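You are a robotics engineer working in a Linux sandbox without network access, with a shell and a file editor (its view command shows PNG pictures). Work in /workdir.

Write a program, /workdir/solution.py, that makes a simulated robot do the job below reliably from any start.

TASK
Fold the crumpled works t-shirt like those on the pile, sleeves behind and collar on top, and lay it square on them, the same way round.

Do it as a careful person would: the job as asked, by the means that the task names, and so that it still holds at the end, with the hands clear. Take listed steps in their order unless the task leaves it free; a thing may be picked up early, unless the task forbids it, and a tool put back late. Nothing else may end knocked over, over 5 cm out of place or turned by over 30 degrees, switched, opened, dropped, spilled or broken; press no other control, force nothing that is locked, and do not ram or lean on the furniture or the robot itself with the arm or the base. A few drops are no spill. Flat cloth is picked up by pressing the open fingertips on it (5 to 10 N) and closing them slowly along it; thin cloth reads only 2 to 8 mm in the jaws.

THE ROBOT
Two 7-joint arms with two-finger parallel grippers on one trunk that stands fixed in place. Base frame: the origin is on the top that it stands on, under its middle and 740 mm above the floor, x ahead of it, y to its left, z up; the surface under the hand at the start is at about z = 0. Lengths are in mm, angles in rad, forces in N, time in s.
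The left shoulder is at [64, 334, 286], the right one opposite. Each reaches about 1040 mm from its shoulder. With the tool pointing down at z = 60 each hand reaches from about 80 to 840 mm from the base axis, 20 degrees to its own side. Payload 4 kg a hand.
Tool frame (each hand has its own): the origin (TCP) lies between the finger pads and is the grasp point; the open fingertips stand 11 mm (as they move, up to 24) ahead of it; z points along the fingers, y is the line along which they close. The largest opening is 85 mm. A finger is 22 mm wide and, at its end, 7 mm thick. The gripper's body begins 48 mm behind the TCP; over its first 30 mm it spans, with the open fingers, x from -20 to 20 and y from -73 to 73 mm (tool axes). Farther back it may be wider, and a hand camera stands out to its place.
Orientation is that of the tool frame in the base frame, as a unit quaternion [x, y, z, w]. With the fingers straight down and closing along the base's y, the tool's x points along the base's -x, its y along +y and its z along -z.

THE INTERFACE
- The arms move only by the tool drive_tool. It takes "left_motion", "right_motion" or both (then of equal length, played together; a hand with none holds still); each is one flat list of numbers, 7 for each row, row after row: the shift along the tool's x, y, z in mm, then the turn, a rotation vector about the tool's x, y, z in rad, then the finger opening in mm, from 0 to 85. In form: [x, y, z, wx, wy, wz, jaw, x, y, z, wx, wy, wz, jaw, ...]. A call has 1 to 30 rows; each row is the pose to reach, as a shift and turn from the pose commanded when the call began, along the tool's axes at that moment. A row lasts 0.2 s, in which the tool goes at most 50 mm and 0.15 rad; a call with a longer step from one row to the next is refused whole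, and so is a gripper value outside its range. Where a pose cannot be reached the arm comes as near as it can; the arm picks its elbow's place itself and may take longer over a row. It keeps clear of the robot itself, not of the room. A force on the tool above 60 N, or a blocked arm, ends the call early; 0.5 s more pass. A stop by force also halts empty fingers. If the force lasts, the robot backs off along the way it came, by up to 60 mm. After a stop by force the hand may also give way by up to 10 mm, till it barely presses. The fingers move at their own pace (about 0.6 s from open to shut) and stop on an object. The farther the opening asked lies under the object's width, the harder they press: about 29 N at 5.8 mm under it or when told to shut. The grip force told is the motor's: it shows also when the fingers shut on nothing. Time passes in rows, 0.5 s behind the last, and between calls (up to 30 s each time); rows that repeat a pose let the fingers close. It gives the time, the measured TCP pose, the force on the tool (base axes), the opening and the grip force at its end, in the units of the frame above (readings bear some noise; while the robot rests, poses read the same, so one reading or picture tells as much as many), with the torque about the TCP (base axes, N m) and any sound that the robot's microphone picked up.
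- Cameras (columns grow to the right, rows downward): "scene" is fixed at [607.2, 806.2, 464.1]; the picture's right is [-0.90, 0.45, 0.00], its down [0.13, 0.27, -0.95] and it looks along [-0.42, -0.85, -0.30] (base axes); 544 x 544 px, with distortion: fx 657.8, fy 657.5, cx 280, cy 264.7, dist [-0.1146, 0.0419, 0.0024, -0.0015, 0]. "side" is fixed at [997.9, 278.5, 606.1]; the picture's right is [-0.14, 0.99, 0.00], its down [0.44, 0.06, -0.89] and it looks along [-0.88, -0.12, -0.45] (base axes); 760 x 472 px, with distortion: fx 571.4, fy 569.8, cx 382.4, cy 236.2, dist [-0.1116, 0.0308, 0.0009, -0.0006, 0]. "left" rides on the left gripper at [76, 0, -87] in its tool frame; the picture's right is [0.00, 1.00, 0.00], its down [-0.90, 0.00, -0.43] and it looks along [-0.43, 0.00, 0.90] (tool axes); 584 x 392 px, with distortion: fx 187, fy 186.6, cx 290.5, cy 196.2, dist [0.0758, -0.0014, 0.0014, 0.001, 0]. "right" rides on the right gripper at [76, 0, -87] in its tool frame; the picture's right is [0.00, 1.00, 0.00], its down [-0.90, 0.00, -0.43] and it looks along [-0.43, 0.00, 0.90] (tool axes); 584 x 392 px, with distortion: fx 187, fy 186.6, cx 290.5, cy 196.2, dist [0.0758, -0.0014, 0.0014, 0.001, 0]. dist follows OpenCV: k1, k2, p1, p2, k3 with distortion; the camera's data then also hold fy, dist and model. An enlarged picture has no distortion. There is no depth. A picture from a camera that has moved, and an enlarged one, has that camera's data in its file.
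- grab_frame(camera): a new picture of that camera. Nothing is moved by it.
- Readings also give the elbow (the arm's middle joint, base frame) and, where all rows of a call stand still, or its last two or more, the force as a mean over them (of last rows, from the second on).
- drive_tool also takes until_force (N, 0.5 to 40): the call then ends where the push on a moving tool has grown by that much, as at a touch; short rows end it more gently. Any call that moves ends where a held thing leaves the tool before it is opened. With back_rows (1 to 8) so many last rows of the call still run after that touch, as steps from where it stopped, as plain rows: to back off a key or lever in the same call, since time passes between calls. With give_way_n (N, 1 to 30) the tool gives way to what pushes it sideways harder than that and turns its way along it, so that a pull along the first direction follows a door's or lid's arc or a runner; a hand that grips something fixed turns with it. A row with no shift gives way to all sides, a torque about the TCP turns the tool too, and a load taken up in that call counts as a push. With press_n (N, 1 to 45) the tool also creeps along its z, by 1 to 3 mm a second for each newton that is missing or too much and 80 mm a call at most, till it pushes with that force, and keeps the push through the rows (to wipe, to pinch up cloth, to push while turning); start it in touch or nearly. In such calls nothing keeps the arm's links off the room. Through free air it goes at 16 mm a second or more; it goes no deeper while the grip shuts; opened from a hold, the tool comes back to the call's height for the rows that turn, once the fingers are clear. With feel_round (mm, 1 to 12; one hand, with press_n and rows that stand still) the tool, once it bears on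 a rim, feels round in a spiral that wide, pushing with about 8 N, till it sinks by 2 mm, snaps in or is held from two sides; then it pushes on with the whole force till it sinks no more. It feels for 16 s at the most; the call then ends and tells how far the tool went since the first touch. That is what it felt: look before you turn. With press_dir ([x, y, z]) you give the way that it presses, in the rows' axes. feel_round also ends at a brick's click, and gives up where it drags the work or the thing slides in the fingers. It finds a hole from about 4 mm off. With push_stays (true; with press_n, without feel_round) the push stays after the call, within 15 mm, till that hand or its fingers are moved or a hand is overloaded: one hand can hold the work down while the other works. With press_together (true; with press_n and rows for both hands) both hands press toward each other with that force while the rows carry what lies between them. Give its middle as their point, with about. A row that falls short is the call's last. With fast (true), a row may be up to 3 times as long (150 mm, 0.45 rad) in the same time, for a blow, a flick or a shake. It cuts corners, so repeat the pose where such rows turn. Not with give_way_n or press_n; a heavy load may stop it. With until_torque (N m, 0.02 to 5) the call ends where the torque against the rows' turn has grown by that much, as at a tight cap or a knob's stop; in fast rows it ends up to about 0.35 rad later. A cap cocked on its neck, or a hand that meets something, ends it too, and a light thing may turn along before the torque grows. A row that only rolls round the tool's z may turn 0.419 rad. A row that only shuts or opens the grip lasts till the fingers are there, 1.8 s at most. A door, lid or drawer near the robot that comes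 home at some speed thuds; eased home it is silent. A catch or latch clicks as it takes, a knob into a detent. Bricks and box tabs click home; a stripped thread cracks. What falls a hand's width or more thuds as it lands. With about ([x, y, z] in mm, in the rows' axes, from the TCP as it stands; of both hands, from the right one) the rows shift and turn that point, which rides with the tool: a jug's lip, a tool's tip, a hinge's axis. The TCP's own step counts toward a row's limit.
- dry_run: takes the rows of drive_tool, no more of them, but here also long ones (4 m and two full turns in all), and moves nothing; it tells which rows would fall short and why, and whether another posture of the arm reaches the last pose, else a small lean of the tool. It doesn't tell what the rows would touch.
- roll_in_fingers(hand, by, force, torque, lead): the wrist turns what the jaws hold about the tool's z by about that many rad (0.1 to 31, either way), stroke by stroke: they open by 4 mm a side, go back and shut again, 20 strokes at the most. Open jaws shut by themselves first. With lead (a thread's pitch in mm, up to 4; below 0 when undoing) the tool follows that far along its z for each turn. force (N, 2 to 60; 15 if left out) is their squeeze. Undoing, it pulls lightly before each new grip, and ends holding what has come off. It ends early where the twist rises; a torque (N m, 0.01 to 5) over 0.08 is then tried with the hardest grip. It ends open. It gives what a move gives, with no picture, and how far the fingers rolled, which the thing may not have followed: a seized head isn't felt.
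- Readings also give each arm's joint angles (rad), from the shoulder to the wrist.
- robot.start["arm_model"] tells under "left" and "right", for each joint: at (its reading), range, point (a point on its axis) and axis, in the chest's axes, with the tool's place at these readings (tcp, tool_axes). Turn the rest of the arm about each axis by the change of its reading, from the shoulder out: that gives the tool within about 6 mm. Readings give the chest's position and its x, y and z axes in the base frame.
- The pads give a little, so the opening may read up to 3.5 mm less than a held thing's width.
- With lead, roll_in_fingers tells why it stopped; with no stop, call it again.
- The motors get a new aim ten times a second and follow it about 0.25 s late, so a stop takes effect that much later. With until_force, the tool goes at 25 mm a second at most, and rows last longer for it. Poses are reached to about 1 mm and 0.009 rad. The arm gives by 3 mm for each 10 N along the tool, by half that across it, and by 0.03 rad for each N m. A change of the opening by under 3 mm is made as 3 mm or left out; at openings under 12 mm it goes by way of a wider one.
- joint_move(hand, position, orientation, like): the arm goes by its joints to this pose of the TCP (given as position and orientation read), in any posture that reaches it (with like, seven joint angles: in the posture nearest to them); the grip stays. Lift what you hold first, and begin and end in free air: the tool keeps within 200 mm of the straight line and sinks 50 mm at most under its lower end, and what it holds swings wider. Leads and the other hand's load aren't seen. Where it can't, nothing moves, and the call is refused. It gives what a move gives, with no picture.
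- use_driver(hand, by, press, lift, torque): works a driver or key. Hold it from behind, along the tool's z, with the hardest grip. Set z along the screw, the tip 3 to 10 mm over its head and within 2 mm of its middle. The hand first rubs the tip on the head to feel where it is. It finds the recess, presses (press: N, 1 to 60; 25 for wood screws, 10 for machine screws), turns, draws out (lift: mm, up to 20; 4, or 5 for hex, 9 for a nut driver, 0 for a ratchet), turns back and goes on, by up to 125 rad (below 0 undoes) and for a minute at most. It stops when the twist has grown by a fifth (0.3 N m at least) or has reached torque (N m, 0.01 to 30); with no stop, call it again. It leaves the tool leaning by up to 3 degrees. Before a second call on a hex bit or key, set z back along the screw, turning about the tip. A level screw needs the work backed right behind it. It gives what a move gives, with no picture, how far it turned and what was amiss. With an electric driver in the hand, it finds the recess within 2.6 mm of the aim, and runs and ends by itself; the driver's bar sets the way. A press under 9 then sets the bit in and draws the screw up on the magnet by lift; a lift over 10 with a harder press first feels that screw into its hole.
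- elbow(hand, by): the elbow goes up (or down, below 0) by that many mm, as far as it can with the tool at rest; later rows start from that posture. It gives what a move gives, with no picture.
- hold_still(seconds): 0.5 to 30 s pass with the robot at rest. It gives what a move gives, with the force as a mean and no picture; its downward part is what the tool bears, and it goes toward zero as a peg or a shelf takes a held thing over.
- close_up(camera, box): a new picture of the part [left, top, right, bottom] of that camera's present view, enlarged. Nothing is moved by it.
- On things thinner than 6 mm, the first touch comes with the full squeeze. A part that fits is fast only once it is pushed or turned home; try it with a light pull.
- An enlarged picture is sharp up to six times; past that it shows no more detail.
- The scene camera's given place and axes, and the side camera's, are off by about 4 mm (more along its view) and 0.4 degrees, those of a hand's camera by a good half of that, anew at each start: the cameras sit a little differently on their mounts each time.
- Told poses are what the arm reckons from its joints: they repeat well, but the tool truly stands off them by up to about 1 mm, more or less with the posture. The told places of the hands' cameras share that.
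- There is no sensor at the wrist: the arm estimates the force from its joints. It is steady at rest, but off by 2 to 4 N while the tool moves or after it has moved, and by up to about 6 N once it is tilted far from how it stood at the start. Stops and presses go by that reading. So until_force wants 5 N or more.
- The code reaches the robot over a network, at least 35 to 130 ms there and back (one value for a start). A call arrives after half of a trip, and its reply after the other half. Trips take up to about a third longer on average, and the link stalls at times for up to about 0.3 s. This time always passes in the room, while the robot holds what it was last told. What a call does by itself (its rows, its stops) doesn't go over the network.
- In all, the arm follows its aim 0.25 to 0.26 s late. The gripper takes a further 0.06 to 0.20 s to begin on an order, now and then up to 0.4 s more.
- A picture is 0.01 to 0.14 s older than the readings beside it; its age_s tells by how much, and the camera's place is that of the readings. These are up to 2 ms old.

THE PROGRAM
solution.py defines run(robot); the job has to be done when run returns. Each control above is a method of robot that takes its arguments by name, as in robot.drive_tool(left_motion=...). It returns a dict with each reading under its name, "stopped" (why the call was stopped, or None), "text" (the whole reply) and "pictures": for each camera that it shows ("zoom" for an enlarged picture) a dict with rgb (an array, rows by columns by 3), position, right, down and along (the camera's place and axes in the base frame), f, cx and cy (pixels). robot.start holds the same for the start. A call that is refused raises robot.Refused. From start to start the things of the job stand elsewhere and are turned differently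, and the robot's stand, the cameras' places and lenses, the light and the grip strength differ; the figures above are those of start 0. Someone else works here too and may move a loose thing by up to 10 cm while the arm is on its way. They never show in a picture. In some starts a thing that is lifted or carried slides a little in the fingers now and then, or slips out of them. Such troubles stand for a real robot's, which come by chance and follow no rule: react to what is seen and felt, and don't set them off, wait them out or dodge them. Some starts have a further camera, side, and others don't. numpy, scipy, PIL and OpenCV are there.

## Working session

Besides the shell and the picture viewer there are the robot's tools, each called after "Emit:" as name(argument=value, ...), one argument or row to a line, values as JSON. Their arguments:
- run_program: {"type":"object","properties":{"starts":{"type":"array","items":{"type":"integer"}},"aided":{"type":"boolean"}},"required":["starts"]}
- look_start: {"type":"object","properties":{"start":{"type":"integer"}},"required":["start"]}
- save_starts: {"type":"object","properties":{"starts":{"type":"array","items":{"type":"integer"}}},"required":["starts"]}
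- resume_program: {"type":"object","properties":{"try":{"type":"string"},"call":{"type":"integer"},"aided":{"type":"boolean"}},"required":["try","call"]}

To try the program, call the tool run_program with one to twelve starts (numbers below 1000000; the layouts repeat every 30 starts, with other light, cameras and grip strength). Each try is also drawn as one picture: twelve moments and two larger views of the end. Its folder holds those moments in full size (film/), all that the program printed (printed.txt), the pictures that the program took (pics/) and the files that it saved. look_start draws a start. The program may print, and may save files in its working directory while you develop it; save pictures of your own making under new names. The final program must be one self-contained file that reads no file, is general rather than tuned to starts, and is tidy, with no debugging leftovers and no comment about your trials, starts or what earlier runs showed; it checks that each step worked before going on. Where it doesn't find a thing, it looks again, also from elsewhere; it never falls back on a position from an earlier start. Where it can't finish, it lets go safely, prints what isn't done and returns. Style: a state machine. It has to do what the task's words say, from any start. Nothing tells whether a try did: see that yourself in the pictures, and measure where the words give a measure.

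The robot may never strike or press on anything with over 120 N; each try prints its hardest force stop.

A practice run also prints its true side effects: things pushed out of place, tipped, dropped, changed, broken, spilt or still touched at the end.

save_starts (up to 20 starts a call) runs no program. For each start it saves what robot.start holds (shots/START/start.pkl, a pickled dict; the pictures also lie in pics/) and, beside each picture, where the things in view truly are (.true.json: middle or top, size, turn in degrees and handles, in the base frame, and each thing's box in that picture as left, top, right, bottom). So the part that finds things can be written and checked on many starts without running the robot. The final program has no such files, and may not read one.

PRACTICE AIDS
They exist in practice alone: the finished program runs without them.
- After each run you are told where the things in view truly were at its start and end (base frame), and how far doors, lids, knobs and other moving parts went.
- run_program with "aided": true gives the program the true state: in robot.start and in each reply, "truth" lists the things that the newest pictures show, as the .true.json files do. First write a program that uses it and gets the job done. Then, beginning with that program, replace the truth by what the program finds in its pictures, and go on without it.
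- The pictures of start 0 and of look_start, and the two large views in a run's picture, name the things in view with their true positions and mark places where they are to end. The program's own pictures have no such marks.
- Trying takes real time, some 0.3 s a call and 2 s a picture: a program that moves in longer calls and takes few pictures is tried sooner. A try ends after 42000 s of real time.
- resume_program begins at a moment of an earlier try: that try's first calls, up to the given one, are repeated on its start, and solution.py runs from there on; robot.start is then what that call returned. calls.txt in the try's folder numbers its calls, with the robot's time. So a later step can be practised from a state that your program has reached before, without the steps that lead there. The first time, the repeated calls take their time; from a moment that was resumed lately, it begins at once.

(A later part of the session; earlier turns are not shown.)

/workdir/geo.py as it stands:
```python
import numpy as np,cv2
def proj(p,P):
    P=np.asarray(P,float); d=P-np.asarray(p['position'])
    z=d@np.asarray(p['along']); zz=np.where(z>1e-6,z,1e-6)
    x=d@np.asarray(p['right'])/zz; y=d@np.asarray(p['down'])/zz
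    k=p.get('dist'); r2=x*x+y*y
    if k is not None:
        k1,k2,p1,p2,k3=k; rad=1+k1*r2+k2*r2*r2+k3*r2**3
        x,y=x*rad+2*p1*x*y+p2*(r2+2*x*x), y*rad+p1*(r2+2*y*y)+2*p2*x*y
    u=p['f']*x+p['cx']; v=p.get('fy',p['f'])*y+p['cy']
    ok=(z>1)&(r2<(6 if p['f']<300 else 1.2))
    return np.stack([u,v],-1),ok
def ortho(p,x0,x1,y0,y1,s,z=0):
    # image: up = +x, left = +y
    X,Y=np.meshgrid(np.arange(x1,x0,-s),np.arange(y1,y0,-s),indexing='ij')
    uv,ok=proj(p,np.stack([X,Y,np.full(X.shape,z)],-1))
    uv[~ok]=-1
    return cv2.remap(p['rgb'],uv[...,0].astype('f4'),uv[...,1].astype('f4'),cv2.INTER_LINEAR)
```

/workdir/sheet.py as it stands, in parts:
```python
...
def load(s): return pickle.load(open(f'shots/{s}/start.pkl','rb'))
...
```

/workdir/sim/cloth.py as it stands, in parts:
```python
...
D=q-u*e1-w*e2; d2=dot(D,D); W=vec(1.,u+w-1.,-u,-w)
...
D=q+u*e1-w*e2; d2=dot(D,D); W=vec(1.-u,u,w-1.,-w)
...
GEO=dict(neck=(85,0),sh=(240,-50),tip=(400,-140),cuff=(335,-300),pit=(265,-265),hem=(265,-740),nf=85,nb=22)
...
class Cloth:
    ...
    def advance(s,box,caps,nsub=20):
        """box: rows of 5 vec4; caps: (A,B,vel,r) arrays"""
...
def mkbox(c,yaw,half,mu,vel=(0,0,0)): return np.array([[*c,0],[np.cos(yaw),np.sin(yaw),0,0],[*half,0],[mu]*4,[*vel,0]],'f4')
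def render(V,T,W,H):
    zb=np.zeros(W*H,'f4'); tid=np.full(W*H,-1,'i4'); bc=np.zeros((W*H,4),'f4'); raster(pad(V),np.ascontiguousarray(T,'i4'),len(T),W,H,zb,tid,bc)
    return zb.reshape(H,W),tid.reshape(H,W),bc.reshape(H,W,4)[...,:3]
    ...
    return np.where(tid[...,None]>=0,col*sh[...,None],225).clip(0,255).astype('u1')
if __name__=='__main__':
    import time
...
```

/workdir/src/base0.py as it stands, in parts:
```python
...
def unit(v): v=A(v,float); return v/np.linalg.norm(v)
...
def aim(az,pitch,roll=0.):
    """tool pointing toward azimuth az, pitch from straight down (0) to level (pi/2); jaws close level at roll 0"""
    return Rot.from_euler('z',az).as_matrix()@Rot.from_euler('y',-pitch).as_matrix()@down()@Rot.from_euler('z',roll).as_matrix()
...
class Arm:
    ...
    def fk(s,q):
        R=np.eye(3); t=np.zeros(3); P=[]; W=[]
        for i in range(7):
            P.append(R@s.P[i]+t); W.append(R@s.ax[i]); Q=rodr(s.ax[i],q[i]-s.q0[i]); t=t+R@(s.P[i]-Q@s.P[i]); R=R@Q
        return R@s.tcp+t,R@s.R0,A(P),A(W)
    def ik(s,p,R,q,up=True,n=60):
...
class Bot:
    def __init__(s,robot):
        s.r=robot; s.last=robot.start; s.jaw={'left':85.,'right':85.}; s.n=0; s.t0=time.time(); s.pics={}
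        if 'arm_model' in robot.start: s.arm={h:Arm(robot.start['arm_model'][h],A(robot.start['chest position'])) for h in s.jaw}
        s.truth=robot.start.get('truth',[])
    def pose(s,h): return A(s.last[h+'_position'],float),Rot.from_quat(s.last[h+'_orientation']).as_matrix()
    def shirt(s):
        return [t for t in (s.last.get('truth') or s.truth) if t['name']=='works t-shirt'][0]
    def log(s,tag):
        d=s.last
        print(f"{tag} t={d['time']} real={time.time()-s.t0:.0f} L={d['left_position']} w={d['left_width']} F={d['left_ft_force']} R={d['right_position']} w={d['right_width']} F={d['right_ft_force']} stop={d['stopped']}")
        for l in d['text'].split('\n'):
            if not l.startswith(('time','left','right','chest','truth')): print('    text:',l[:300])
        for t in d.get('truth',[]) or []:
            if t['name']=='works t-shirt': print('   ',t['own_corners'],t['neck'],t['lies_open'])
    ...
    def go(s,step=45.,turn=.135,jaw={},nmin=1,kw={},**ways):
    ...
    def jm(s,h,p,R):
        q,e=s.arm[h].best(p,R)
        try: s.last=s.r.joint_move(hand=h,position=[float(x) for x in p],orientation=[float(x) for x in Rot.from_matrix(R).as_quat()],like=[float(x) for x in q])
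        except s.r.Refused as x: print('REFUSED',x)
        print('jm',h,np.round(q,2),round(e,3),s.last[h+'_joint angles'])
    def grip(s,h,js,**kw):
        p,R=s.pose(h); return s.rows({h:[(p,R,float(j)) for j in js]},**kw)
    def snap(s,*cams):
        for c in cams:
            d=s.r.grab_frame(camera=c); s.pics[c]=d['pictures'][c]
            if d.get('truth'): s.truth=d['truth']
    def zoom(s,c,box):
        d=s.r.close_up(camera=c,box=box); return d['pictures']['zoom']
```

View /workdir/v/a.png

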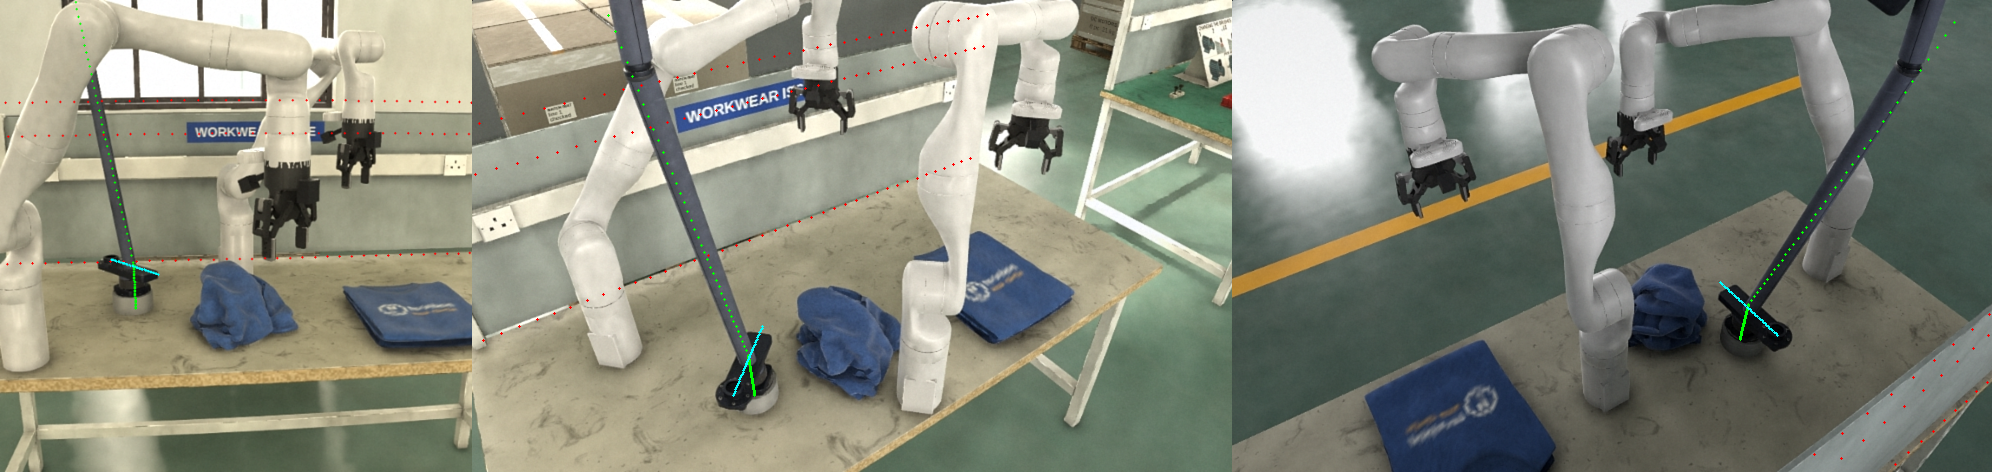

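```bash
cd /workdir
cat > sim/mock.py <<'E'
import sys,os,time,pickle,copy,numpy as np,cv2
H=os.path.dirname(os.path.abspath(__file__)); sys.path[:0]=[H,H+'/..',H+'/../src']
from scipy.spatial.transform import Rotation as Rot
from cloth import *
from base0 import Arm
from geo import proj
A=np.array; Z=A([0,0,1.])
PILE={0:(600,426,45),1:(671,497,45),2:(565,391,45),7:(530,356,45),9:(565,320,45),10:(127,-576,-90),14:(177,-626,-90),16:(426,-459,-45),20:(-356,530,135),23:(459,285,45),26:(494,249,45),29:(123,626,90)}
for k,l in {0:(3,17),1:(4,5,6,19,22),2:(21,),7:(8,11,12,13,15,18,24,27),14:(25,28)}.items():
    for i in l: PILE[i]=PILE[k]
def tipoff(j): return 24-13*(j/85)**2.2
def segd(a,b,c,d):
    e1,e2,q=b-a,d-c,a-c; aa,bb,cc,dd,ee=(e1*e1).sum(-1)+1e-9,(e1*e2).sum(-1),(e2*e2).sum(-1)+1e-9,(e1*q).sum(-1),(e2*q).sum(-1)
    u=np.clip((bb*ee-cc*dd)/(aa*cc-bb*bb+1e-6),0,1); w=np.clip((bb*u+ee)/cc,0,1); u=np.clip((bb*w-dd)/aa,0,1)
    return np.linalg.norm(q+u[...,None]*e1-w[...,None]*e2,axis=-1)
MAST=[(A([0,0,0.]),A([0,0,60.]),47),(A([-90,0,105.]),A([75,0,105.]),24),(A([-10,0,110.]),A([-185,0,740.]),17),(A([-185,0,740.]),A([-170,0,950.]),17)]
def tube(a,b,r,n=8):
    d=b-a+1e-3; L=np.linalg.norm(d); d/=L; u=np.cross(d,[.3,.5,.8]); u/=np.linalg.norm(u); w=np.cross(d,u); t=np.arange(n)*2*np.pi/n; ring=np.outer(np.cos(t),u)+np.outer(np.sin(t),w)
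    rs=[(-.9*r,0.),(-.6*r,.75*r)]+[(x,r) for x in np.linspace(0,L,int(L/40)+2)]+[(L+.6*r,.75*r),(L+.9*r,0.)]
    V=np.vstack([a+d*x+ring*q for x,q in rs]); i=np.arange(n); j=(i+1)%n
    return V,np.vstack([np.c_[i,j,j+n]+k*n for k in range(len(rs)-1)]+[np.c_[i,j+n,i+n]+k*n for k in range(len(rs)-1)])
def heap(seed,kw):
    f=f'{H}/heap_{seed}_{abs(hash(tuple(map(str,[])))) and ""}{int(sum(np.ravel(np.hstack([np.ravel(v) for v in kw.get("G",GEO).values()]))**2))}_{kw.get("sp",27)}.npy'
    if os.path.exists(f): return np.load(f)
    c=Cloth(**kw); rs=np.random.RandomState(seed); box=A([mkbox((0,0,-50),0,(3000,3000,50),.4)]); c.x[:,2]+=5
    i=rs.randint(c.n) if seed%2 else int(np.argmin(np.linalg.norm(c.uv[:,:2]-[rs.uniform(-200,200),-680],axis=1))); c.im[i]=0
    for k in range(850):
        c.v[i,:3]=[0,0,450] if k<220 else [0,0,0] if k<400 else [150*np.cos(k/25+seed),150*np.sin(k/25+seed),-300]
        if k>400 and c.x[i,2]<130: c.im[i]=1
        c.advance(box,None)
    x=c.x.copy(); x[:,:2]-=x[:,:2].mean(0); np.save(f,x); return x
class Refused(Exception): pass
class Mock:
    Refused=Refused
    def __init__(s,start,seed=0,out='/tmp/mock',aided=False,kw={}):
        import sheet; os.chdir(H+'/..'); d=sheet.load(start%30); s.out=out; os.makedirs(out,exist_ok=True); s.aided=aided; s.rs=np.random.RandomState(seed+start)
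        s.arm={h:Arm(d['arm_model'][h],A(d['chest position'])) for h in('left','right')}; s.q={h:a.q0.copy() for h,a in s.arm.items()}; s.qa=copy.deepcopy(s.q)
        s.cmd={h:a.fk(a.q0)[:2] for h,a in s.arm.items()}; s.jaw={h:85. for h in s.arm}; s.jc=dict(s.jaw); s.held={h:None for h in s.arm}; s.F={h:np.zeros(3) for h in s.arm}
        x,y,a=PILE[start%30]; s.o=A([x,y,0.]); s.a=np.radians(a); s.U=A([np.cos(s.a),np.sin(s.a),0]); s.V=np.cross(Z,s.U); s.pile=s.o.copy(); s.pa=s.a+np.radians(1)
        s.c=Cloth(**kw); t=[t for t in sheet.truth(start%30) if t['name']=='works t-shirt'][0]; x=heap(seed,kw)
        x[:,:3]=Rot.from_euler('z',s.rs.uniform(0,6.28)).apply(x[:,:3])+[*t['centre'][:2],0]; s.c.x[:]=x
        s.t=0.; s.cams={k:{a:b for a,b in p.items() if a!='rgb'} for k,p in d['pictures'].items()}; s.rays={}; s.warn={}; s.film=[]; s.n=0; s.prev=None; s.pen={h:0. for h in s.arm}; s.calm=100; s.armed={h:True for h in s.arm}
        s.slip=None
        s.start=s.reply(); s.start['arm_model']=d['arm_model']; s.start['pictures']={k:s.picture(k) for k in s.cams}; s.cpu=time.process_time(); os.chdir(out)
    def caps(s):
        out=list(MAST)
        for h,a in s.arm.items():
            p,R,P,_=a.fk(s.qa[h]); T=lambda *v:p+R@A(v,float); j=s.jaw[h]/2
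            out+=[(P[0]*[1,1,0],P[1],46),(P[1],P[3],48),(P[3],P[5],42),(P[5],T(0,0,-95),42),(T(0,-j*.5-25,-62),T(0,j*.5+25,-62),19),(T(30,0,-105),T(76,0,-97),19),(T(-52,-30,-150),T(-52,30,-150),20),
                  (T(0,j+9,-45),T(0,j+5,tipoff(2*j)-8),8),(T(0,-j-9,-45),T(0,-j-5,tipoff(2*j)-8),8)]
        return [A(x,float) for x in zip(*out)]
    def support(s,p):
        q=p-s.pile; U=A([np.cos(s.pa),np.sin(s.pa),0])
        if abs(q@U)<143 and abs(q@np.cross(Z,U))<186: return 37.
        q=p-s.o; return 0. if -1125<q@s.U<475 and -227<q@s.V<523 else -740.
    def note(s,k,v):
        if v<0 and (k not in s.warn or v<s.warn[k]-10): s.warn[k]=v; print(f'!! t={s.t:.1f} {k} {v:.0f}')
    def tick(s):
        c=s.c; s.t+=.01; pose={}
        for h,a in s.arm.items():
            s.qa[h]=s.qa[h]+(s.q[h]-s.qa[h])*.07; p,R=pose[h]=a.fk(s.qa[h])[:2]; j0=s.jaw[h]
            s.jaw[h]=j=j0+np.clip(max(s.jc[h],3.+min(len(s.held[h][0])*.3,8) if s.held[h] else 0)-j0,-1.4,1.4)
            if s.jc[h]<10 and j<j0 and s.held[h] is None and s.armed[h]:
                s.armed[h]=False; L=(c.x[:,:3]-p)@R; tip=tipoff(j)+7; ins=lambda L,w:(abs(L[:,0])<w)&(abs(L[:,1])<j/2+4)&(L[:,2]>-30)&(L[:,2]<tip)
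                ids=set(np.nonzero(ins(L,14))[0])
                for w in([1/3]*3,[.5,.5,0],[0,.5,.5],[.5,0,.5]):
                    for t in c.T[ins(np.einsum('k,ikj->ij',A(w),L[c.T]),8)]:
                        if not ids&set(t): ids.add(t[np.argmin(abs(L[t,0])+.3*abs(L[t,1])+np.maximum(L[t,2]-tip,0))])
                ids=A([i for i in ids if c.im[i]>0],int)
                if len(ids): s.held[h]=(ids,L[ids],j); c.im[ids]=0
            if s.jc[h]>=10: s.armed[h]=True
            if s.held[h] and s.jc[h]>=10 and j>s.held[h][2]*0+14 and j>j0: c.im[s.held[h][0]]=1; s.held[h]=None
            if s.held[h]:
                ids,L,js=s.held[h]; k=max(j/js,.3); L=L*[1,k,1]; L[:,2]-=(1-k)*np.maximum(min(js/2,25)-abs(L[:,1])/k,0)*.7*(L[:,2]>8)
                w=p+L@R.T; w[:,2]=np.maximum(w[:,2],np.minimum(c.x[ids,2],s.support(p)+1.3)); c.v[ids,:3]=(w-c.x[ids,:3])*100
            tips=[p+R@A([x,y*(j/2+3),tipoff(j)]) for x in(-11,11) for y in(-1,1)]; lo=min(tips,key=lambda t:t[2]); sup=s.support(lo)
            if sup>0 and lo[2]<28:
                U=A([np.cos(s.pa),np.sin(s.pa),0]); V=np.cross(Z,U); q=lo-s.pile; du,dv=143-abs(q@U),186-abs(q@V); s.pile-=U*np.sign(q@U)*du if du<dv else V*np.sign(q@V)*dv; sup=0
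            s.pen[h]=max(0,sup+2-lo[2]); s.F[h]=s.F[h]*.8+.2*(Z*s.pen[h]*3.3+(c.force[s.held[h][0]].sum(0) if s.held[h] and hasattr(c,'force') else 0))
        a,b,r=s.caps(); vel=(a+b)*50-s.prev if s.prev is not None else 0*a; s.prev=(a+b)*50
        if round(s.t*100)%10==0:
            for k,h in((4,'left'),(13,'right')):
                i=np.arange(k+1,k+9); o=np.r_[0:4,(13 if k==4 else 4):(22 if k==4 else 13)]; D=segd(a[i,None],b[i,None],a[o],b[o])-r[i,None]-r[o]
                s.note(h+' vs robot',D.min()); s.note(h+' vs own base',(segd(a[i[2:]],b[i[2:]],a[k],b[k])-r[i[2:]]-r[k]).min())
                pts=np.vstack([a[i]+(b[i]-a[i])*t for t in np.linspace(0,1,5)]); rr=np.tile(r[i],5); v=(pts-s.o)@s.V; u=(pts-s.o)@s.U
                s.note(h+' vs panel',np.where((u>-1160)&(u<510),np.maximum(abs(v-520)-25,pts[:,2]-460)-rr,9).min())
                s.note(h+' vs table',min(p[2]-q-s.support(p) for p,q in zip(pts,rr) if q>10)); s.note(h+' tip force',12-s.pen[h])
        near=(np.linalg.norm(vel,axis=1)>2)&((np.minimum(a,b)-r[:,None]-20<c.x[:,:3].max(0))&(np.maximum(a,b)+r[:,None]+20>c.x[:,:3].min(0))).all(1)
        moving=np.abs(c.v).max()>15 or (near.any() and (segd(c.x[::3,None,:3],c.x[::3,None,:3],a[near],b[near])-r[near]).min()<35)
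        s.calm=0 if moving else s.calm+1
        if s.calm<30:
            box=A([mkbox(s.o-325*s.U+148*s.V-20*Z,s.a,(800,375,20),.4),mkbox(s.pile+10*Z,s.pa,(143,186,27),.6),mkbox(s.o-325*s.U+543*s.V+230*Z,s.a,(800,20,230),.3),mkbox((0,0,-790),0,(3000,3000,50),.5)])
            m=r>10; c.advance(box,(a[m],b[m],vel[m],r[m]))
        if s.t>=len(s.film)*1.: s.film.append((c.x[:,:3].copy(),a,b,r,s.pile.copy(),s.t))
    def wait(s,t):
        for _ in range(int(round(t*100))): s.tick()
    def enter(s): s.wait(min(30,time.process_time()-s.cpu)+.1)
    def leave(s,d): s.cpu=time.process_time(); return d
    def truth(s):
        x=s.c.x[:,:3].astype(float); return [dict(name='works t-shirt',centre=x.mean(0).round().tolist(),own_corners=x[s.c.corners].round().tolist(),neck=x[s.c.neck].round().tolist(),top_z=x[:,2].max(),lies_open=0),
            dict(name='folded works t-shirt',centre=[*s.pile[:2],29.],yaw=np.degrees(s.pa))]
    def reply(s,stopped=None,text=''):
        d={'stopped':stopped,'text':text,'time':round(s.t,1),'pictures':{},'chest position':[0,0,285.9]}
        for h,a in s.arm.items():
            p,R,P,_=a.fk(s.qa[h]); d.update({h+'_position':(p+Z*s.pen[h]).round(1).tolist(),h+'_orientation':Rot.from_matrix(R).as_quat().round(3).tolist(),h+'_ft_force':(s.F[h]+s.rs.normal(0,.7,3)).round(1).tolist(),h+'_width':round(s.jaw[h],1),h+'_grasp_force':0,h+'_joint angles':s.qa[h].round(3).tolist(),h+'_elbow':P[3].round().tolist()})
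        if s.aided: d['truth']=s.truth()
        return d
    def solve(s,h,p,R,q):
        a=s.arm[h]; q,_=a.ik(p,R,q,up=False,n=25); t,Rr=a.fk(q)[:2]; return q,max(np.linalg.norm(t-p),Rot.from_matrix(R@Rr.T).magnitude()*100)
    def drive_tool(s,left_motion=None,right_motion=None,until_force=None,press_n=None,fast=False,**kw):
        M={h:A(m,float).reshape(-1,7) for h,m in(('left',left_motion),('right',right_motion)) if m is not None}; k=3 if fast else 1
        if len({len(m) for m in M.values()})>1: raise Refused('unequal')
        for m in M.values():
            r=Rot.from_rotvec(np.vstack([np.zeros(3),m[:,3:6]]))
            if len(m)>30 or np.linalg.norm(np.diff(np.vstack([np.zeros(3),m[:,:3]]),axis=0),axis=1).max()>50*k or (r[:-1].inv()*r[1:]).magnitude().max()>.15*k or m[:,6].min()<0 or m[:,6].max()>85: raise Refused('step too long')
        s.enter(); base=dict(s.cmd); stop=None; text=''; F0={h:s.F[h].copy() for h in M}; creep={h:0. for h in M}
        for i in range(len(next(iter(M.values())))):
            q0=dict(s.q); q1={}; dur=.2; short=False
            for h,m in M.items():
                p0,R0=base[h]; p,R=p0+R0@m[i,:3],R0@Rot.from_rotvec(m[i,3:6]).as_matrix(); dist=np.linalg.norm(p+R[:,2]*creep[h]-s.cmd[h][0])
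                if press_n: creep[h]+=np.clip((press_n-s.F[h][2])/3.3,-8,4)
                p=p+R[:,2]*creep[h]; q1[h],e=s.solve(h,p,R,s.q[h])
                if e>6: short=True; text=f'{h} falls short by {e:.0f} in row {i}'; print('!! t=%.1f'%s.t,text,q1[h].round(2)); p,R=s.arm[h].fk(q1[h])[:2]
                if dist<.5 and abs(m[i,6]-s.jc[h])>3: dur=max(dur,.4+abs(m[i,6]-s.jaw[h])/140)
                s.cmd[h]=(p,R); s.jc[h]=m[i,6]; dur=max(dur,np.abs(q1[h]-q0[h]).max()/(1.2*k),dist/25 if until_force else 0)
            n=int(round(dur*100))
            for t in range(n):
                for h in M: s.q[h]=q0[h]+(q1[h]-q0[h])*(t+1)/n
                s.tick()
                if any(np.linalg.norm(s.F[h]-F0[h])>(until_force or 60) for h in M): stop='force'; break
            if stop:
                for h in M: s.q[h]=s.qa[h].copy(); s.cmd[h]=s.arm[h].fk(s.q[h])[:2]
            if stop or short: break
        s.wait(.5); return s.leave(s.reply(stop,text))
    def joint_move(s,hand,position,orientation,like=None):
        s.enter(); R=Rot.from_quat(orientation).as_matrix(); q,e=s.solve(hand,A(position,float),R,s.q[hand] if like is None else like)
        if e>4: s.cpu=time.process_time(); raise Refused('no way')
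        q0=s.q[hand]; n=int(max(1,np.abs(q-q0).max()/.9)*100)
        for t in range(n): s.q[hand]=q0+(q-q0)*(t+1)/n; s.tick()
        s.cmd[hand]=(A(position,float),R); s.wait(.5); return s.leave(s.reply())
    def hold_still(s,seconds): s.enter(); s.wait(seconds); return s.leave(s.reply())
    def camera(s,k):
        p=dict(s.cams[k])
        if k in s.arm:
            t,R=s.arm[k].fk(s.qa[k])[:2]; p.update(position=t+R@[76,0,-87],right=R[:,1],down=R@[-.9023,0,-.431],along=R@[-.431,0,.9023])
        return p
    def draw(s,p,W,Hh,state=None):
        key=(W,Hh,p['f'],p['cx'],p['cy'])
        if key not in s.rays:
            uv=np.stack(np.meshgrid(np.arange(W),np.arange(Hh)),-1).reshape(-1,1,2).astype('f4'); K=A([[p['f'],0,p['cx']],[0,p.get('fy',p['f']),p['cy']],[0,0,1]])
            r=cv2.undistortPointsIter(uv,K,A(p.get('dist',np.zeros(5)),float),None,None,(3,40,1e-6)).reshape(Hh,W,2)
            if len(s.rays)>8: s.rays={}
            s.rays[key]=r
        r=s.rays[key]; D=(r[...,:1]*p['right']+r[...,1:]*p['down']+p['along']).astype('f4'); o=A(p['position']); im=np.zeros((Hh,W,3),'f4')+[200,200,195]; dep=np.full((Hh,W),1e5)
        def plane(n,d,test,col):
            t=(d-o@n)/(D@n+1e-9); P=o+D*t[...,None]-s.o; m=(t>0)&(t<dep)&test(P@s.U,P@s.V,P[...,2]); dep[m]=t[m]; im[m]=col
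        plane(Z,-740,lambda u,v,z:abs(u)<6000,(88,125,108)); plane(Z,0,lambda u,v,z:(u>-1125)&(u<475)&(v>-227)&(v<523),(165,155,128))
        plane(s.V,s.o@s.V+523,lambda u,v,z:(u>-1125)&(u<475)&(z>0)&(z<460),(155,165,160)); plane(s.V,s.o@s.V+521,lambda u,v,z:(u>-560)&(u<-90)&(z>370)&(z<440),(45,75,150))
        x,a,b,rr,pile=state[:5] if state else (s.c.x[:,:3],*s.caps(),s.pile); c=s.c; Vs=[x]; Ts=[c.T]; col=[np.tile([58,85,145],(len(c.T),1))]; n=len(x)
        for i in range(len(a)):
            V,T=tube(a[i],b[i],rr[i]*(.85 if i>3 and (i-4)%9>2 else 1)); Vs.append(V); Ts.append(T+n); n+=len(V); col.append(np.tile((50,52,68) if i<4 else (205,205,205) if (i-4)%9<3 else (40,40,40),(len(T),1)))
        U=A([np.cos(s.pa),np.sin(s.pa),0]); Vv=np.cross(Z,U); gu,gv=np.meshgrid(np.r_[-143,np.linspace(-143,143,21),143],np.r_[-1,np.linspace(-1,1,15),1]); top=np.where(abs(gu)>85,186-(abs(gu)-85)*.33,186-20*np.sqrt(np.maximum(0,1-(gu/85)**2)))
        gv=np.where(gv>0,gv*top,gv*186); gz=np.zeros(gu.shape); gz[1:-1,1:-1]=37; V=(pile+gu[...,None]*U+gv[...,None]*Vv+gz[...,None]*Z).reshape(-1,3); i=(np.arange(16)[:,None]*23+np.arange(22)).ravel()
        T=np.vstack([np.c_[i,i+1,i+24],np.c_[i,i+24,i+23]]); Vs.append(V); Ts.append(T+n); col.append(np.tile([58,85,145],(len(T),1)))
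        V=np.vstack(Vs); T=np.vstack(Ts); col=np.vstack(col); uv,ok=proj(p,V); z=(V-o)@p['along']; zb,tid,bc=render(np.c_[uv,np.where(ok&(z>12),1/np.maximum(z,1),-1)],T,W,Hh)
        m=(tid>=0)&(zb*dep>1); t=tid[m]; N=np.cross(V[T[:,1]]-V[T[:,0]],V[T[:,2]]-V[T[:,0]]); N/=np.linalg.norm(N,axis=1)[:,None]+1e-9; face=((o-V[T[:,0]])*N).sum(1)>0; N[~face]*=-1
        cc=col[t].astype(float); w=bc[m]; tc=np.minimum(t,len(c.T)-1); q=(c.uv[c.T[tc],:2]*w[...,None]).sum(1); front=(t<len(c.T))&(c.panel[tc]==0)&face[t]
        isp=t>=len(T)-len(Ts[-1]); P=(V[T[t]]*w[...,None]).sum(1)-pile; q[isp]=np.c_[P@U,P@Vv-186][isp]
        lg=(abs(np.hypot(q[:,0]+60,q[:,1]+235)-24)<8)|((abs(q[:,0]-35)<60)&(abs(q[:,1]+228)<8)&(q[:,0]%10<6)); cc[lg&(front|isp)]=(200,205,220)
        cc[(front|isp)&(abs(q[:,0]-30)<52)&(abs(q[:,1]+255)<4)]=(185,135,100)
        im[m]=cc*(.72+.38*N[t]@A([.25,.15,.95]))[:,None]
        return (cv2.GaussianBlur(im.astype('f4'),(0,0),.7)+s.rs.normal(0,2,im.shape)).clip(0,255).astype('u1')
    def picture(s,k,box=None):
        p=s.camera(k); W,Hh={'scene':(544,544),'side':(760,472)}.get(k,(584,392))
        if box is not None:
            l,t,r,b=box; g=min(W/(r-l),Hh/(b-t)); Hh-=1; p.update(f=p['f']*g,cx=W/2+(p['cx']-(l+r)/2)*g,cy=Hh/2+(p['cy']-(t+b)/2)*g)
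            for x in('fy','dist','model'): p.pop(x)
        p['rgb']=s.draw(p,W,Hh); s.n+=1; cv2.imwrite(f'{s.out}/p{s.n:03d}_{k}.png',p['rgb'][...,::-1]); return p
    def grab_frame(s,camera):
        s.enter(); d={'stopped':None,'text':'','pictures':{camera:s.picture(camera)}}
        if s.aided: d['truth']=s.truth()
        return s.leave(d)
    def close_up(s,camera,box): s.enter(); return s.leave({'stopped':None,'text':'','pictures':{'zoom':s.picture(camera,box)}})
    def sheet(s,name,t0=0,t1=1e9,n=24,eye=(1500,-250,1150),at=(300,0,330),f=330,size=(300,300),cols=6):
        fr=[x for x in s.film if t0<=x[5]<=t1]; fr=[fr[int(round(i))] for i in np.linspace(0,len(fr)-1,n)]; al=A(at,float)-eye; al/=np.linalg.norm(al); r=np.cross(al,Z); r/=np.linalg.norm(r)
        p=dict(position=A(eye,float),along=al,right=r,down=np.cross(al,r),f=f*size[0]/300,cx=size[0]/2,cy=size[1]/2)
        ims=[cv2.putText(s.draw(p,*size,x),f'{x[5]:.0f}',(3,14),0,.5,(255,0,0)) for x in fr]
        cv2.imwrite(name,np.vstack([np.hstack(ims[i:i+cols]) for i in range(0,n,cols)])[...,::-1])
if __name__=='__main__':
    import runpy,traceback,shutil
    prog=os.path.abspath(sys.argv[1]); st=int(sys.argv[2]); seed=int(sys.argv[3]); out=f'/tmp/mock/{st}_{seed}'; shutil.rmtree(out,ignore_errors=True)
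    m=Mock(st,seed,out,aided='aided' in sys.argv); t0=time.time(); run=runpy.run_path(prog)['run']; m.cpu=time.process_time()
    try: run(m)
    except Exception: traceback.print_exc()
    m.wait(1.); print(f'end t={m.t:.0f} real={time.time()-t0:.0f}'); m.sheet(out+'/film.png'); m.rays={}; pickle.dump(m.__dict__,open(out+'/m.pkl','wb'))
E
cat > src/e3.py <<'E'
def run(robot):
    import sys; sys.stdout=open('log.txt','w',buffering=1)
    b=Bot(robot); Z=A([0,0,1.]); PI=np.pi
    key=round(robot.start['left_position'][0]*10); var=key%3
    def truth(c): b.snap(c); b.last['truth']=b.truth if any(t['name']=='works t-shirt' for t in b.truth) else b.last.get('truth'); s=b.shirt(); print('   T',s['own_corners'],s['neck']); return A(s['own_corners'])
    def pinch(h,g,R,jaw=40):
        b.go(**{h:[([g[0],g[1],60],R),([g[0],g[1],24],R)]},jaw={h:jaw}); b.log('down')
        b.grip(h,[jaw/2,0],press_n=7); b.log('shut')
    sh=b.shirt(); c=A(sh['centre']); oc=A(sh['own_corners'])
    d=unit(np.r_[(oc[3]-c)[:2],0]); g=oc[3]-12*d; az=np.clip(np.arctan2(d[1],d[0]),-.6,1.6)
    b.jm('right',[g[0],g[1],230],aim(az,0,PI)) if b.last['left_position'][1]>400 else (b.jm('left',[450,500,350],aim(0,0,PI)),b.jm('right',[g[0],g[1],230],aim(az,0,PI)))
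    b.jm('left',[450,520,350],aim(0,0,PI)); b.log('above'); b.snap('right')
    pinch('right',g,None,jaw=40)
    hang=A([400,-20,1020.])
    b.go(right=[([g[0],g[1],400],aim(.5,.5,PI)),([410,30,750],aim(.7,1.4,PI)),(hang,aim(.8,2.0,PI))],
         left=[([450,520,350],aim(0,0,PI)),([500,480,300],aim(-.6,.5,PI)),([480,380,230],aim(-1.3,1.0,PI))]); b.log('up')
    b.last=robot.hold_still(seconds=1.); oc=truth('left'); b.zoom('left',[140,0,440,300]); b.snap('scene','side')
    low=oc[np.argmin(oc[:,2])]; R=aim(-1.0,1.0,PI); g=low+18*Z+R[:,2]*4
    b.go(left=[(g-130*R[:,2],R)]); b.log('near'); oc=truth('left'); low=oc[np.argmin(oc[:,2])]; g=low+18*Z+R[:,2]*4
    b.go(left=[(g,R)]); b.snap('left'); b.grip('left',[0]); b.log('shut'); truth('left')
    b.go(right=[([400,-200,850],aim(.6,1.7,PI)),([400,-290,750],aim(.5,1.3,PI))],left=[([400,150,400],aim(-.7,1.1,PI)),([400,290,750],aim(-.5,1.3,PI))]); b.log('diag')
    b.last=robot.hold_still(seconds=.5); oc=truth('side'); b.snap('scene','left','right')
    # lay the low tip down toward the robot's right front, hands moving toward the pile's back
    low=oc[np.argmin(oc[:,2])]; drop=750-low[2]; print('drop',drop)
    V=unit([-1,1,0]); U=unit([1,1,0]); m=A([330,-20,0.]); zt=drop+20
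    b.go(right=[(m+[0,-230,zt+60],aim(.5,1.1,PI)),(m+U*250+[60,-230,zt-230],aim(.8,.8,PI)),(m+U*250+[60,-230,zt-230],aim(.8,.8,PI))],
         left=[(m+[0,230,zt+60],aim(-.5,1.1,PI)),(m+U*250+[-60,230,zt-230],aim(0,.6,PI)),(m+U*300+[-100,230,120],aim(0,.1,PI))]); b.log('laid')
    b.go(left=[(None,None),(m+U*300+[-100,230,330],aim(0,0,PI))],jaw={'left':60}); b.log('let go')
    oc=truth('left'); g=oc[2].copy(); b.snap('side','scene')
    b.go(left=[([g[0],g[1]+60,300],aim(-.9,0,PI))],right=[([620,-200,330],aim(.4,.8,PI))]); b.log('over'); oc=truth('left')
    b.zoom('left',[140,0,440,260])
E
cat src/base0.py src/e3.py > /tmp/p.py; python3 sim/mock.py /tmp/p.py 1 0 aided; cat /tmp/mock/1_0/log.txt | cut -c1-220
```

```text
REFUSED no way
jm right [ 1.08  1.51  0.13  0.06 -0.16  2.01  0.12] 0.977 [0.837, 0.387, 0.007, 1.316, -0.004, 1.439, 2.312]
jm left [-0.46  0.29 -0.    1.37  0.    1.48  0.46] 0.0 [-0.456, 0.291, 0.001, 1.374, -0.0, 1.477, 0.453]
above t=4.2 real=1 L=[449.8, 520.0, 349.6] w=85.0 F=[-0.8, 0.4, -0.4] R=[375.2, 18.6, 324.1] w=85.0 F=[0.6, 0.0, -0.4] stop=None
    text: 
    [[263.0, 87.0, 56.0], [276.0, 56.0, 33.0], [438.0, 329.0, 8.0], [401.0, 362.0, 5.0]] [443.0, 193.0, 35.0] 0
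!! t=6.0 right falls short by 27 in row 8 [ 1.09  1.42  0.05  0.06 -0.05  1.72  2.05]
down t=6.9 real=3 L=[449.8, 520.0, 349.7] w=85.0 F=[-0.5, -0.1, -1.0] R=[387.9, 300.0, 68.0] w=40.0 F=[-0.0, 0.8, -0.2] stop=None
    [[205.0, 49.0, 17.0], [250.0, 46.0, 6.0], [434.0, 330.0, 8.0], [400.0, 360.0, 7.0]] [439.0, 199.0, 32.0] 0
shut t=8.6 real=7 L=[449.8, 520.0, 349.7] w=85.0 F=[-1.0, 0.6, -0.8] R=[387.7, 300.1, 63.3] w=4.2 F=[0.8, 1.0, -0.7] stop=None
    text: 
    [[213.0, 53.0, 34.0], [245.0, 42.0, 6.0], [432.0, 336.0, 5.0], [398.0, 359.0, 8.0]] [442.0, 204.0, 33.0] 0
!! t=12.3 right falls short by 11 in row 18 [ 1.24  1.02  0.51  0.06 -0.22  1.68 -0.49]
end t=14 real=16/workdir/sim/cloth.py:134: RuntimeWarning: overflow encountered in cast
  def pad(a): return np.ascontiguousarray(np.c_[a,np.zeros(len(a))],'f4')
Traceback (most recent call last):
  File "/workdir/sim/mock.py", line 193, in <module>
    try: run(m)
         ~~~^^^
  File "/tmp/p.py", line 107, in run
    b.go(right=[([g[0],g[1],400],aim(.5,.5,PI)),([410,30,750],aim(.7,1.4,PI)),(hang,aim(.8,2.0,PI))],
    ~~~~^^^^^^^^^^^^^^^^^^^^^^^^^^^^^^^^^^^^^^^^^^^^^^^^^^^^^^^^^^^^^^^^^^^^^^^^^^^^^^^^^^^^^^^^^^^^^
  File "/tmp/p.py", line 79, in go
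    return s.rows(paths,**kw)
           ~~~~~~^^^^^^^^^^^^
  File "/tmp/p.py", line 64, in rows
    s.last=s.r.drive_tool(**a,**kw)
           ~~~~~~~~~~~~~~^^^^^^^^^^
  File "/workdir/sim/mock.py", line 115, in drive_tool
    if len(m)>30 or np.linalg.norm(np.diff(np.vstack([np.zeros(3),m[:,:3]]),axis=0),axis=1).max()>50*k or (r[:-1].inv()*r[1:]).magnitude().max()>.15*k or m[:,6].min()<0 or m[:,6].max()>85: raise Refused('step too long')
                                                                                                                                                                                             ^^^^^^^^^^^^^^^^^^^^^^^^^^^^^^
Refused: step too long
```

```bash
cd /workdir; ls -la . src sim runs v | head -120
```

```text
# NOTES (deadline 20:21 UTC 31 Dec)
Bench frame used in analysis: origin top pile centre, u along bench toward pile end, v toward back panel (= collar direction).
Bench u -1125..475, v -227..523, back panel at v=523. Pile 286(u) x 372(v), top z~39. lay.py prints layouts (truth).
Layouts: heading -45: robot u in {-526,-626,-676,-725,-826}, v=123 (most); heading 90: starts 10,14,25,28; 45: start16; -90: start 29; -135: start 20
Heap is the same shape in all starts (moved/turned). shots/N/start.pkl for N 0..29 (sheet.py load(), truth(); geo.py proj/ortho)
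Sim is VERY slow: ~40-80 s real per sim s while cloth moves (2 s per sim s when it sleeps). run_program blocks. grab_frame reply has no readings.
drive_tool keeps posture (elbow may drift to the mast and rows fall short) -> use joint_move(like=) for posture.
Fold idea: get shoulders -> drape in half (face up, lower half under) -> pinch both ends of side fold line x=143 -> lift -> drape on pile (far flap under).
.:
total 64
drwxr-xr-x  9 agent agent 4096 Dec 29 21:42 .
drwxr-xr-x 22 root  root  4096 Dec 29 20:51 ..
-rw-r--r--  1 agent agent  836 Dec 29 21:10 geo.py
-rw-r--r--  1 agent agent 1835 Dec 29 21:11 lay.py
drwxr-xr-x  2 agent agent 4096 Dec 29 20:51 pics
drwxr-xr-x 16 agent agent 4096 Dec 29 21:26 runs
-rw-r--r--  1 agent agent 1243 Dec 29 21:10 sheet.py
drwxr-xr-x 32 agent agent 4096 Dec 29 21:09 shots
drwxr-xr-x  2 agent agent 4096 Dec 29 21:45 sim
-rw-r--r--  1 agent agent 8236 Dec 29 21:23 solution.py
drwxr-xr-x  2 agent agent 4096 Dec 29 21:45 src
drwxr-xr-x  3 agent agent 4096 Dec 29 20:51 start0
drwxr-xr-x  2 agent agent 4096 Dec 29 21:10 v

runs:
total 64
drwxr-xr-x 16 agent agent 4096 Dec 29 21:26 .
drwxr-xr-x  9 agent agent 4096 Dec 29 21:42 ..
drwxr-xr-x  3 agent agent 4096 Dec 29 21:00 002_start1
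drwxr-xr-x  4 agent agent 4096 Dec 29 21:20 004_start0
drwxr-xr-x  4 agent agent 4096 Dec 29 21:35 005_start0
drwxr-xr-x  4 agent agent 4096 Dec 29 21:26 005_start1
drwxr-xr-x  4 agent agent 4096 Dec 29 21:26 005_start10
drwxr-xr-x  4 agent agent 4096 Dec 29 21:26 005_start16
drwxr-xr-x  4 agent agent 4096 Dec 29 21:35 005_start17
drwxr-xr-x  4 agent agent 4096 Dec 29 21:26 005_start20
drwxr-xr-x  4 agent agent 4096 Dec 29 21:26 005_start22
drwxr-xr-x  4 agent agent 4096 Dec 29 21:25 005_start25
drwxr-xr-x  4 agent agent 4096 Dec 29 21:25 005_start26
drwxr-xr-x  4 agent agent 4096 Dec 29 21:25 005_start29
drwxr-xr-x  4 agent agent 4096 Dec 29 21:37 005_start3
drwxr-xr-x  4 agent agent 4096 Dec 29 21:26 005_start7

sim:
total 80
drwxr-xr-x 2 agent agent  4096 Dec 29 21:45 .
drwxr-xr-x 9 agent agent  4096 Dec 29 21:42 ..
-rw-r--r-- 1 agent agent 13755 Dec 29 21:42 cloth.py
-rw-r--r-- 1 agent agent 21488 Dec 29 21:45 heap_0_1215134_27.npy
-rw-r--r-- 1 agent agent  8364 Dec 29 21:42 jit.py
-rw-r--r-- 1 agent agent 17058 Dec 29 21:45 mock.py

src:
total 28
drwxr-xr-x 2 agent agent 4096 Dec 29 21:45 .
drwxr-xr-x 9 agent agent 4096 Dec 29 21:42 ..
-rw-r--r-- 1 agent agent 5278 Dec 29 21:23 base0.py
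-rw-r--r-- 1 agent agent  663 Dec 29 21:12 e1.py
-rw-r--r-- 1 agent agent 2958 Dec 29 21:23 e2.py
-rw-r--r-- 1 agent agent 2722 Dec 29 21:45 e3.py

v:
total 21644
drwxr-xr-x 2 agent agent    4096 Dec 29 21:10 .
drwxr-xr-x 9 agent agent    4096 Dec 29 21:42 ..
-rw-r--r-- 1 agent agent 1356497 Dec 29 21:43 a.png
-rw-r--r-- 1 agent agent 4150711 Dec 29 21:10 sheet0.png
-rw-r--r-- 1 agent agent 4170571 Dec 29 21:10 sheet1.png
-rw-r--r-- 1 agent agent 4161037 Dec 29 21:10 sheet2.png
-rw-r--r-- 1 agent agent 4178296 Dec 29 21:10 sheet3.png
-rw-r--r-- 1 agent agent 4122226 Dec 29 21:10 sheet4.png
```

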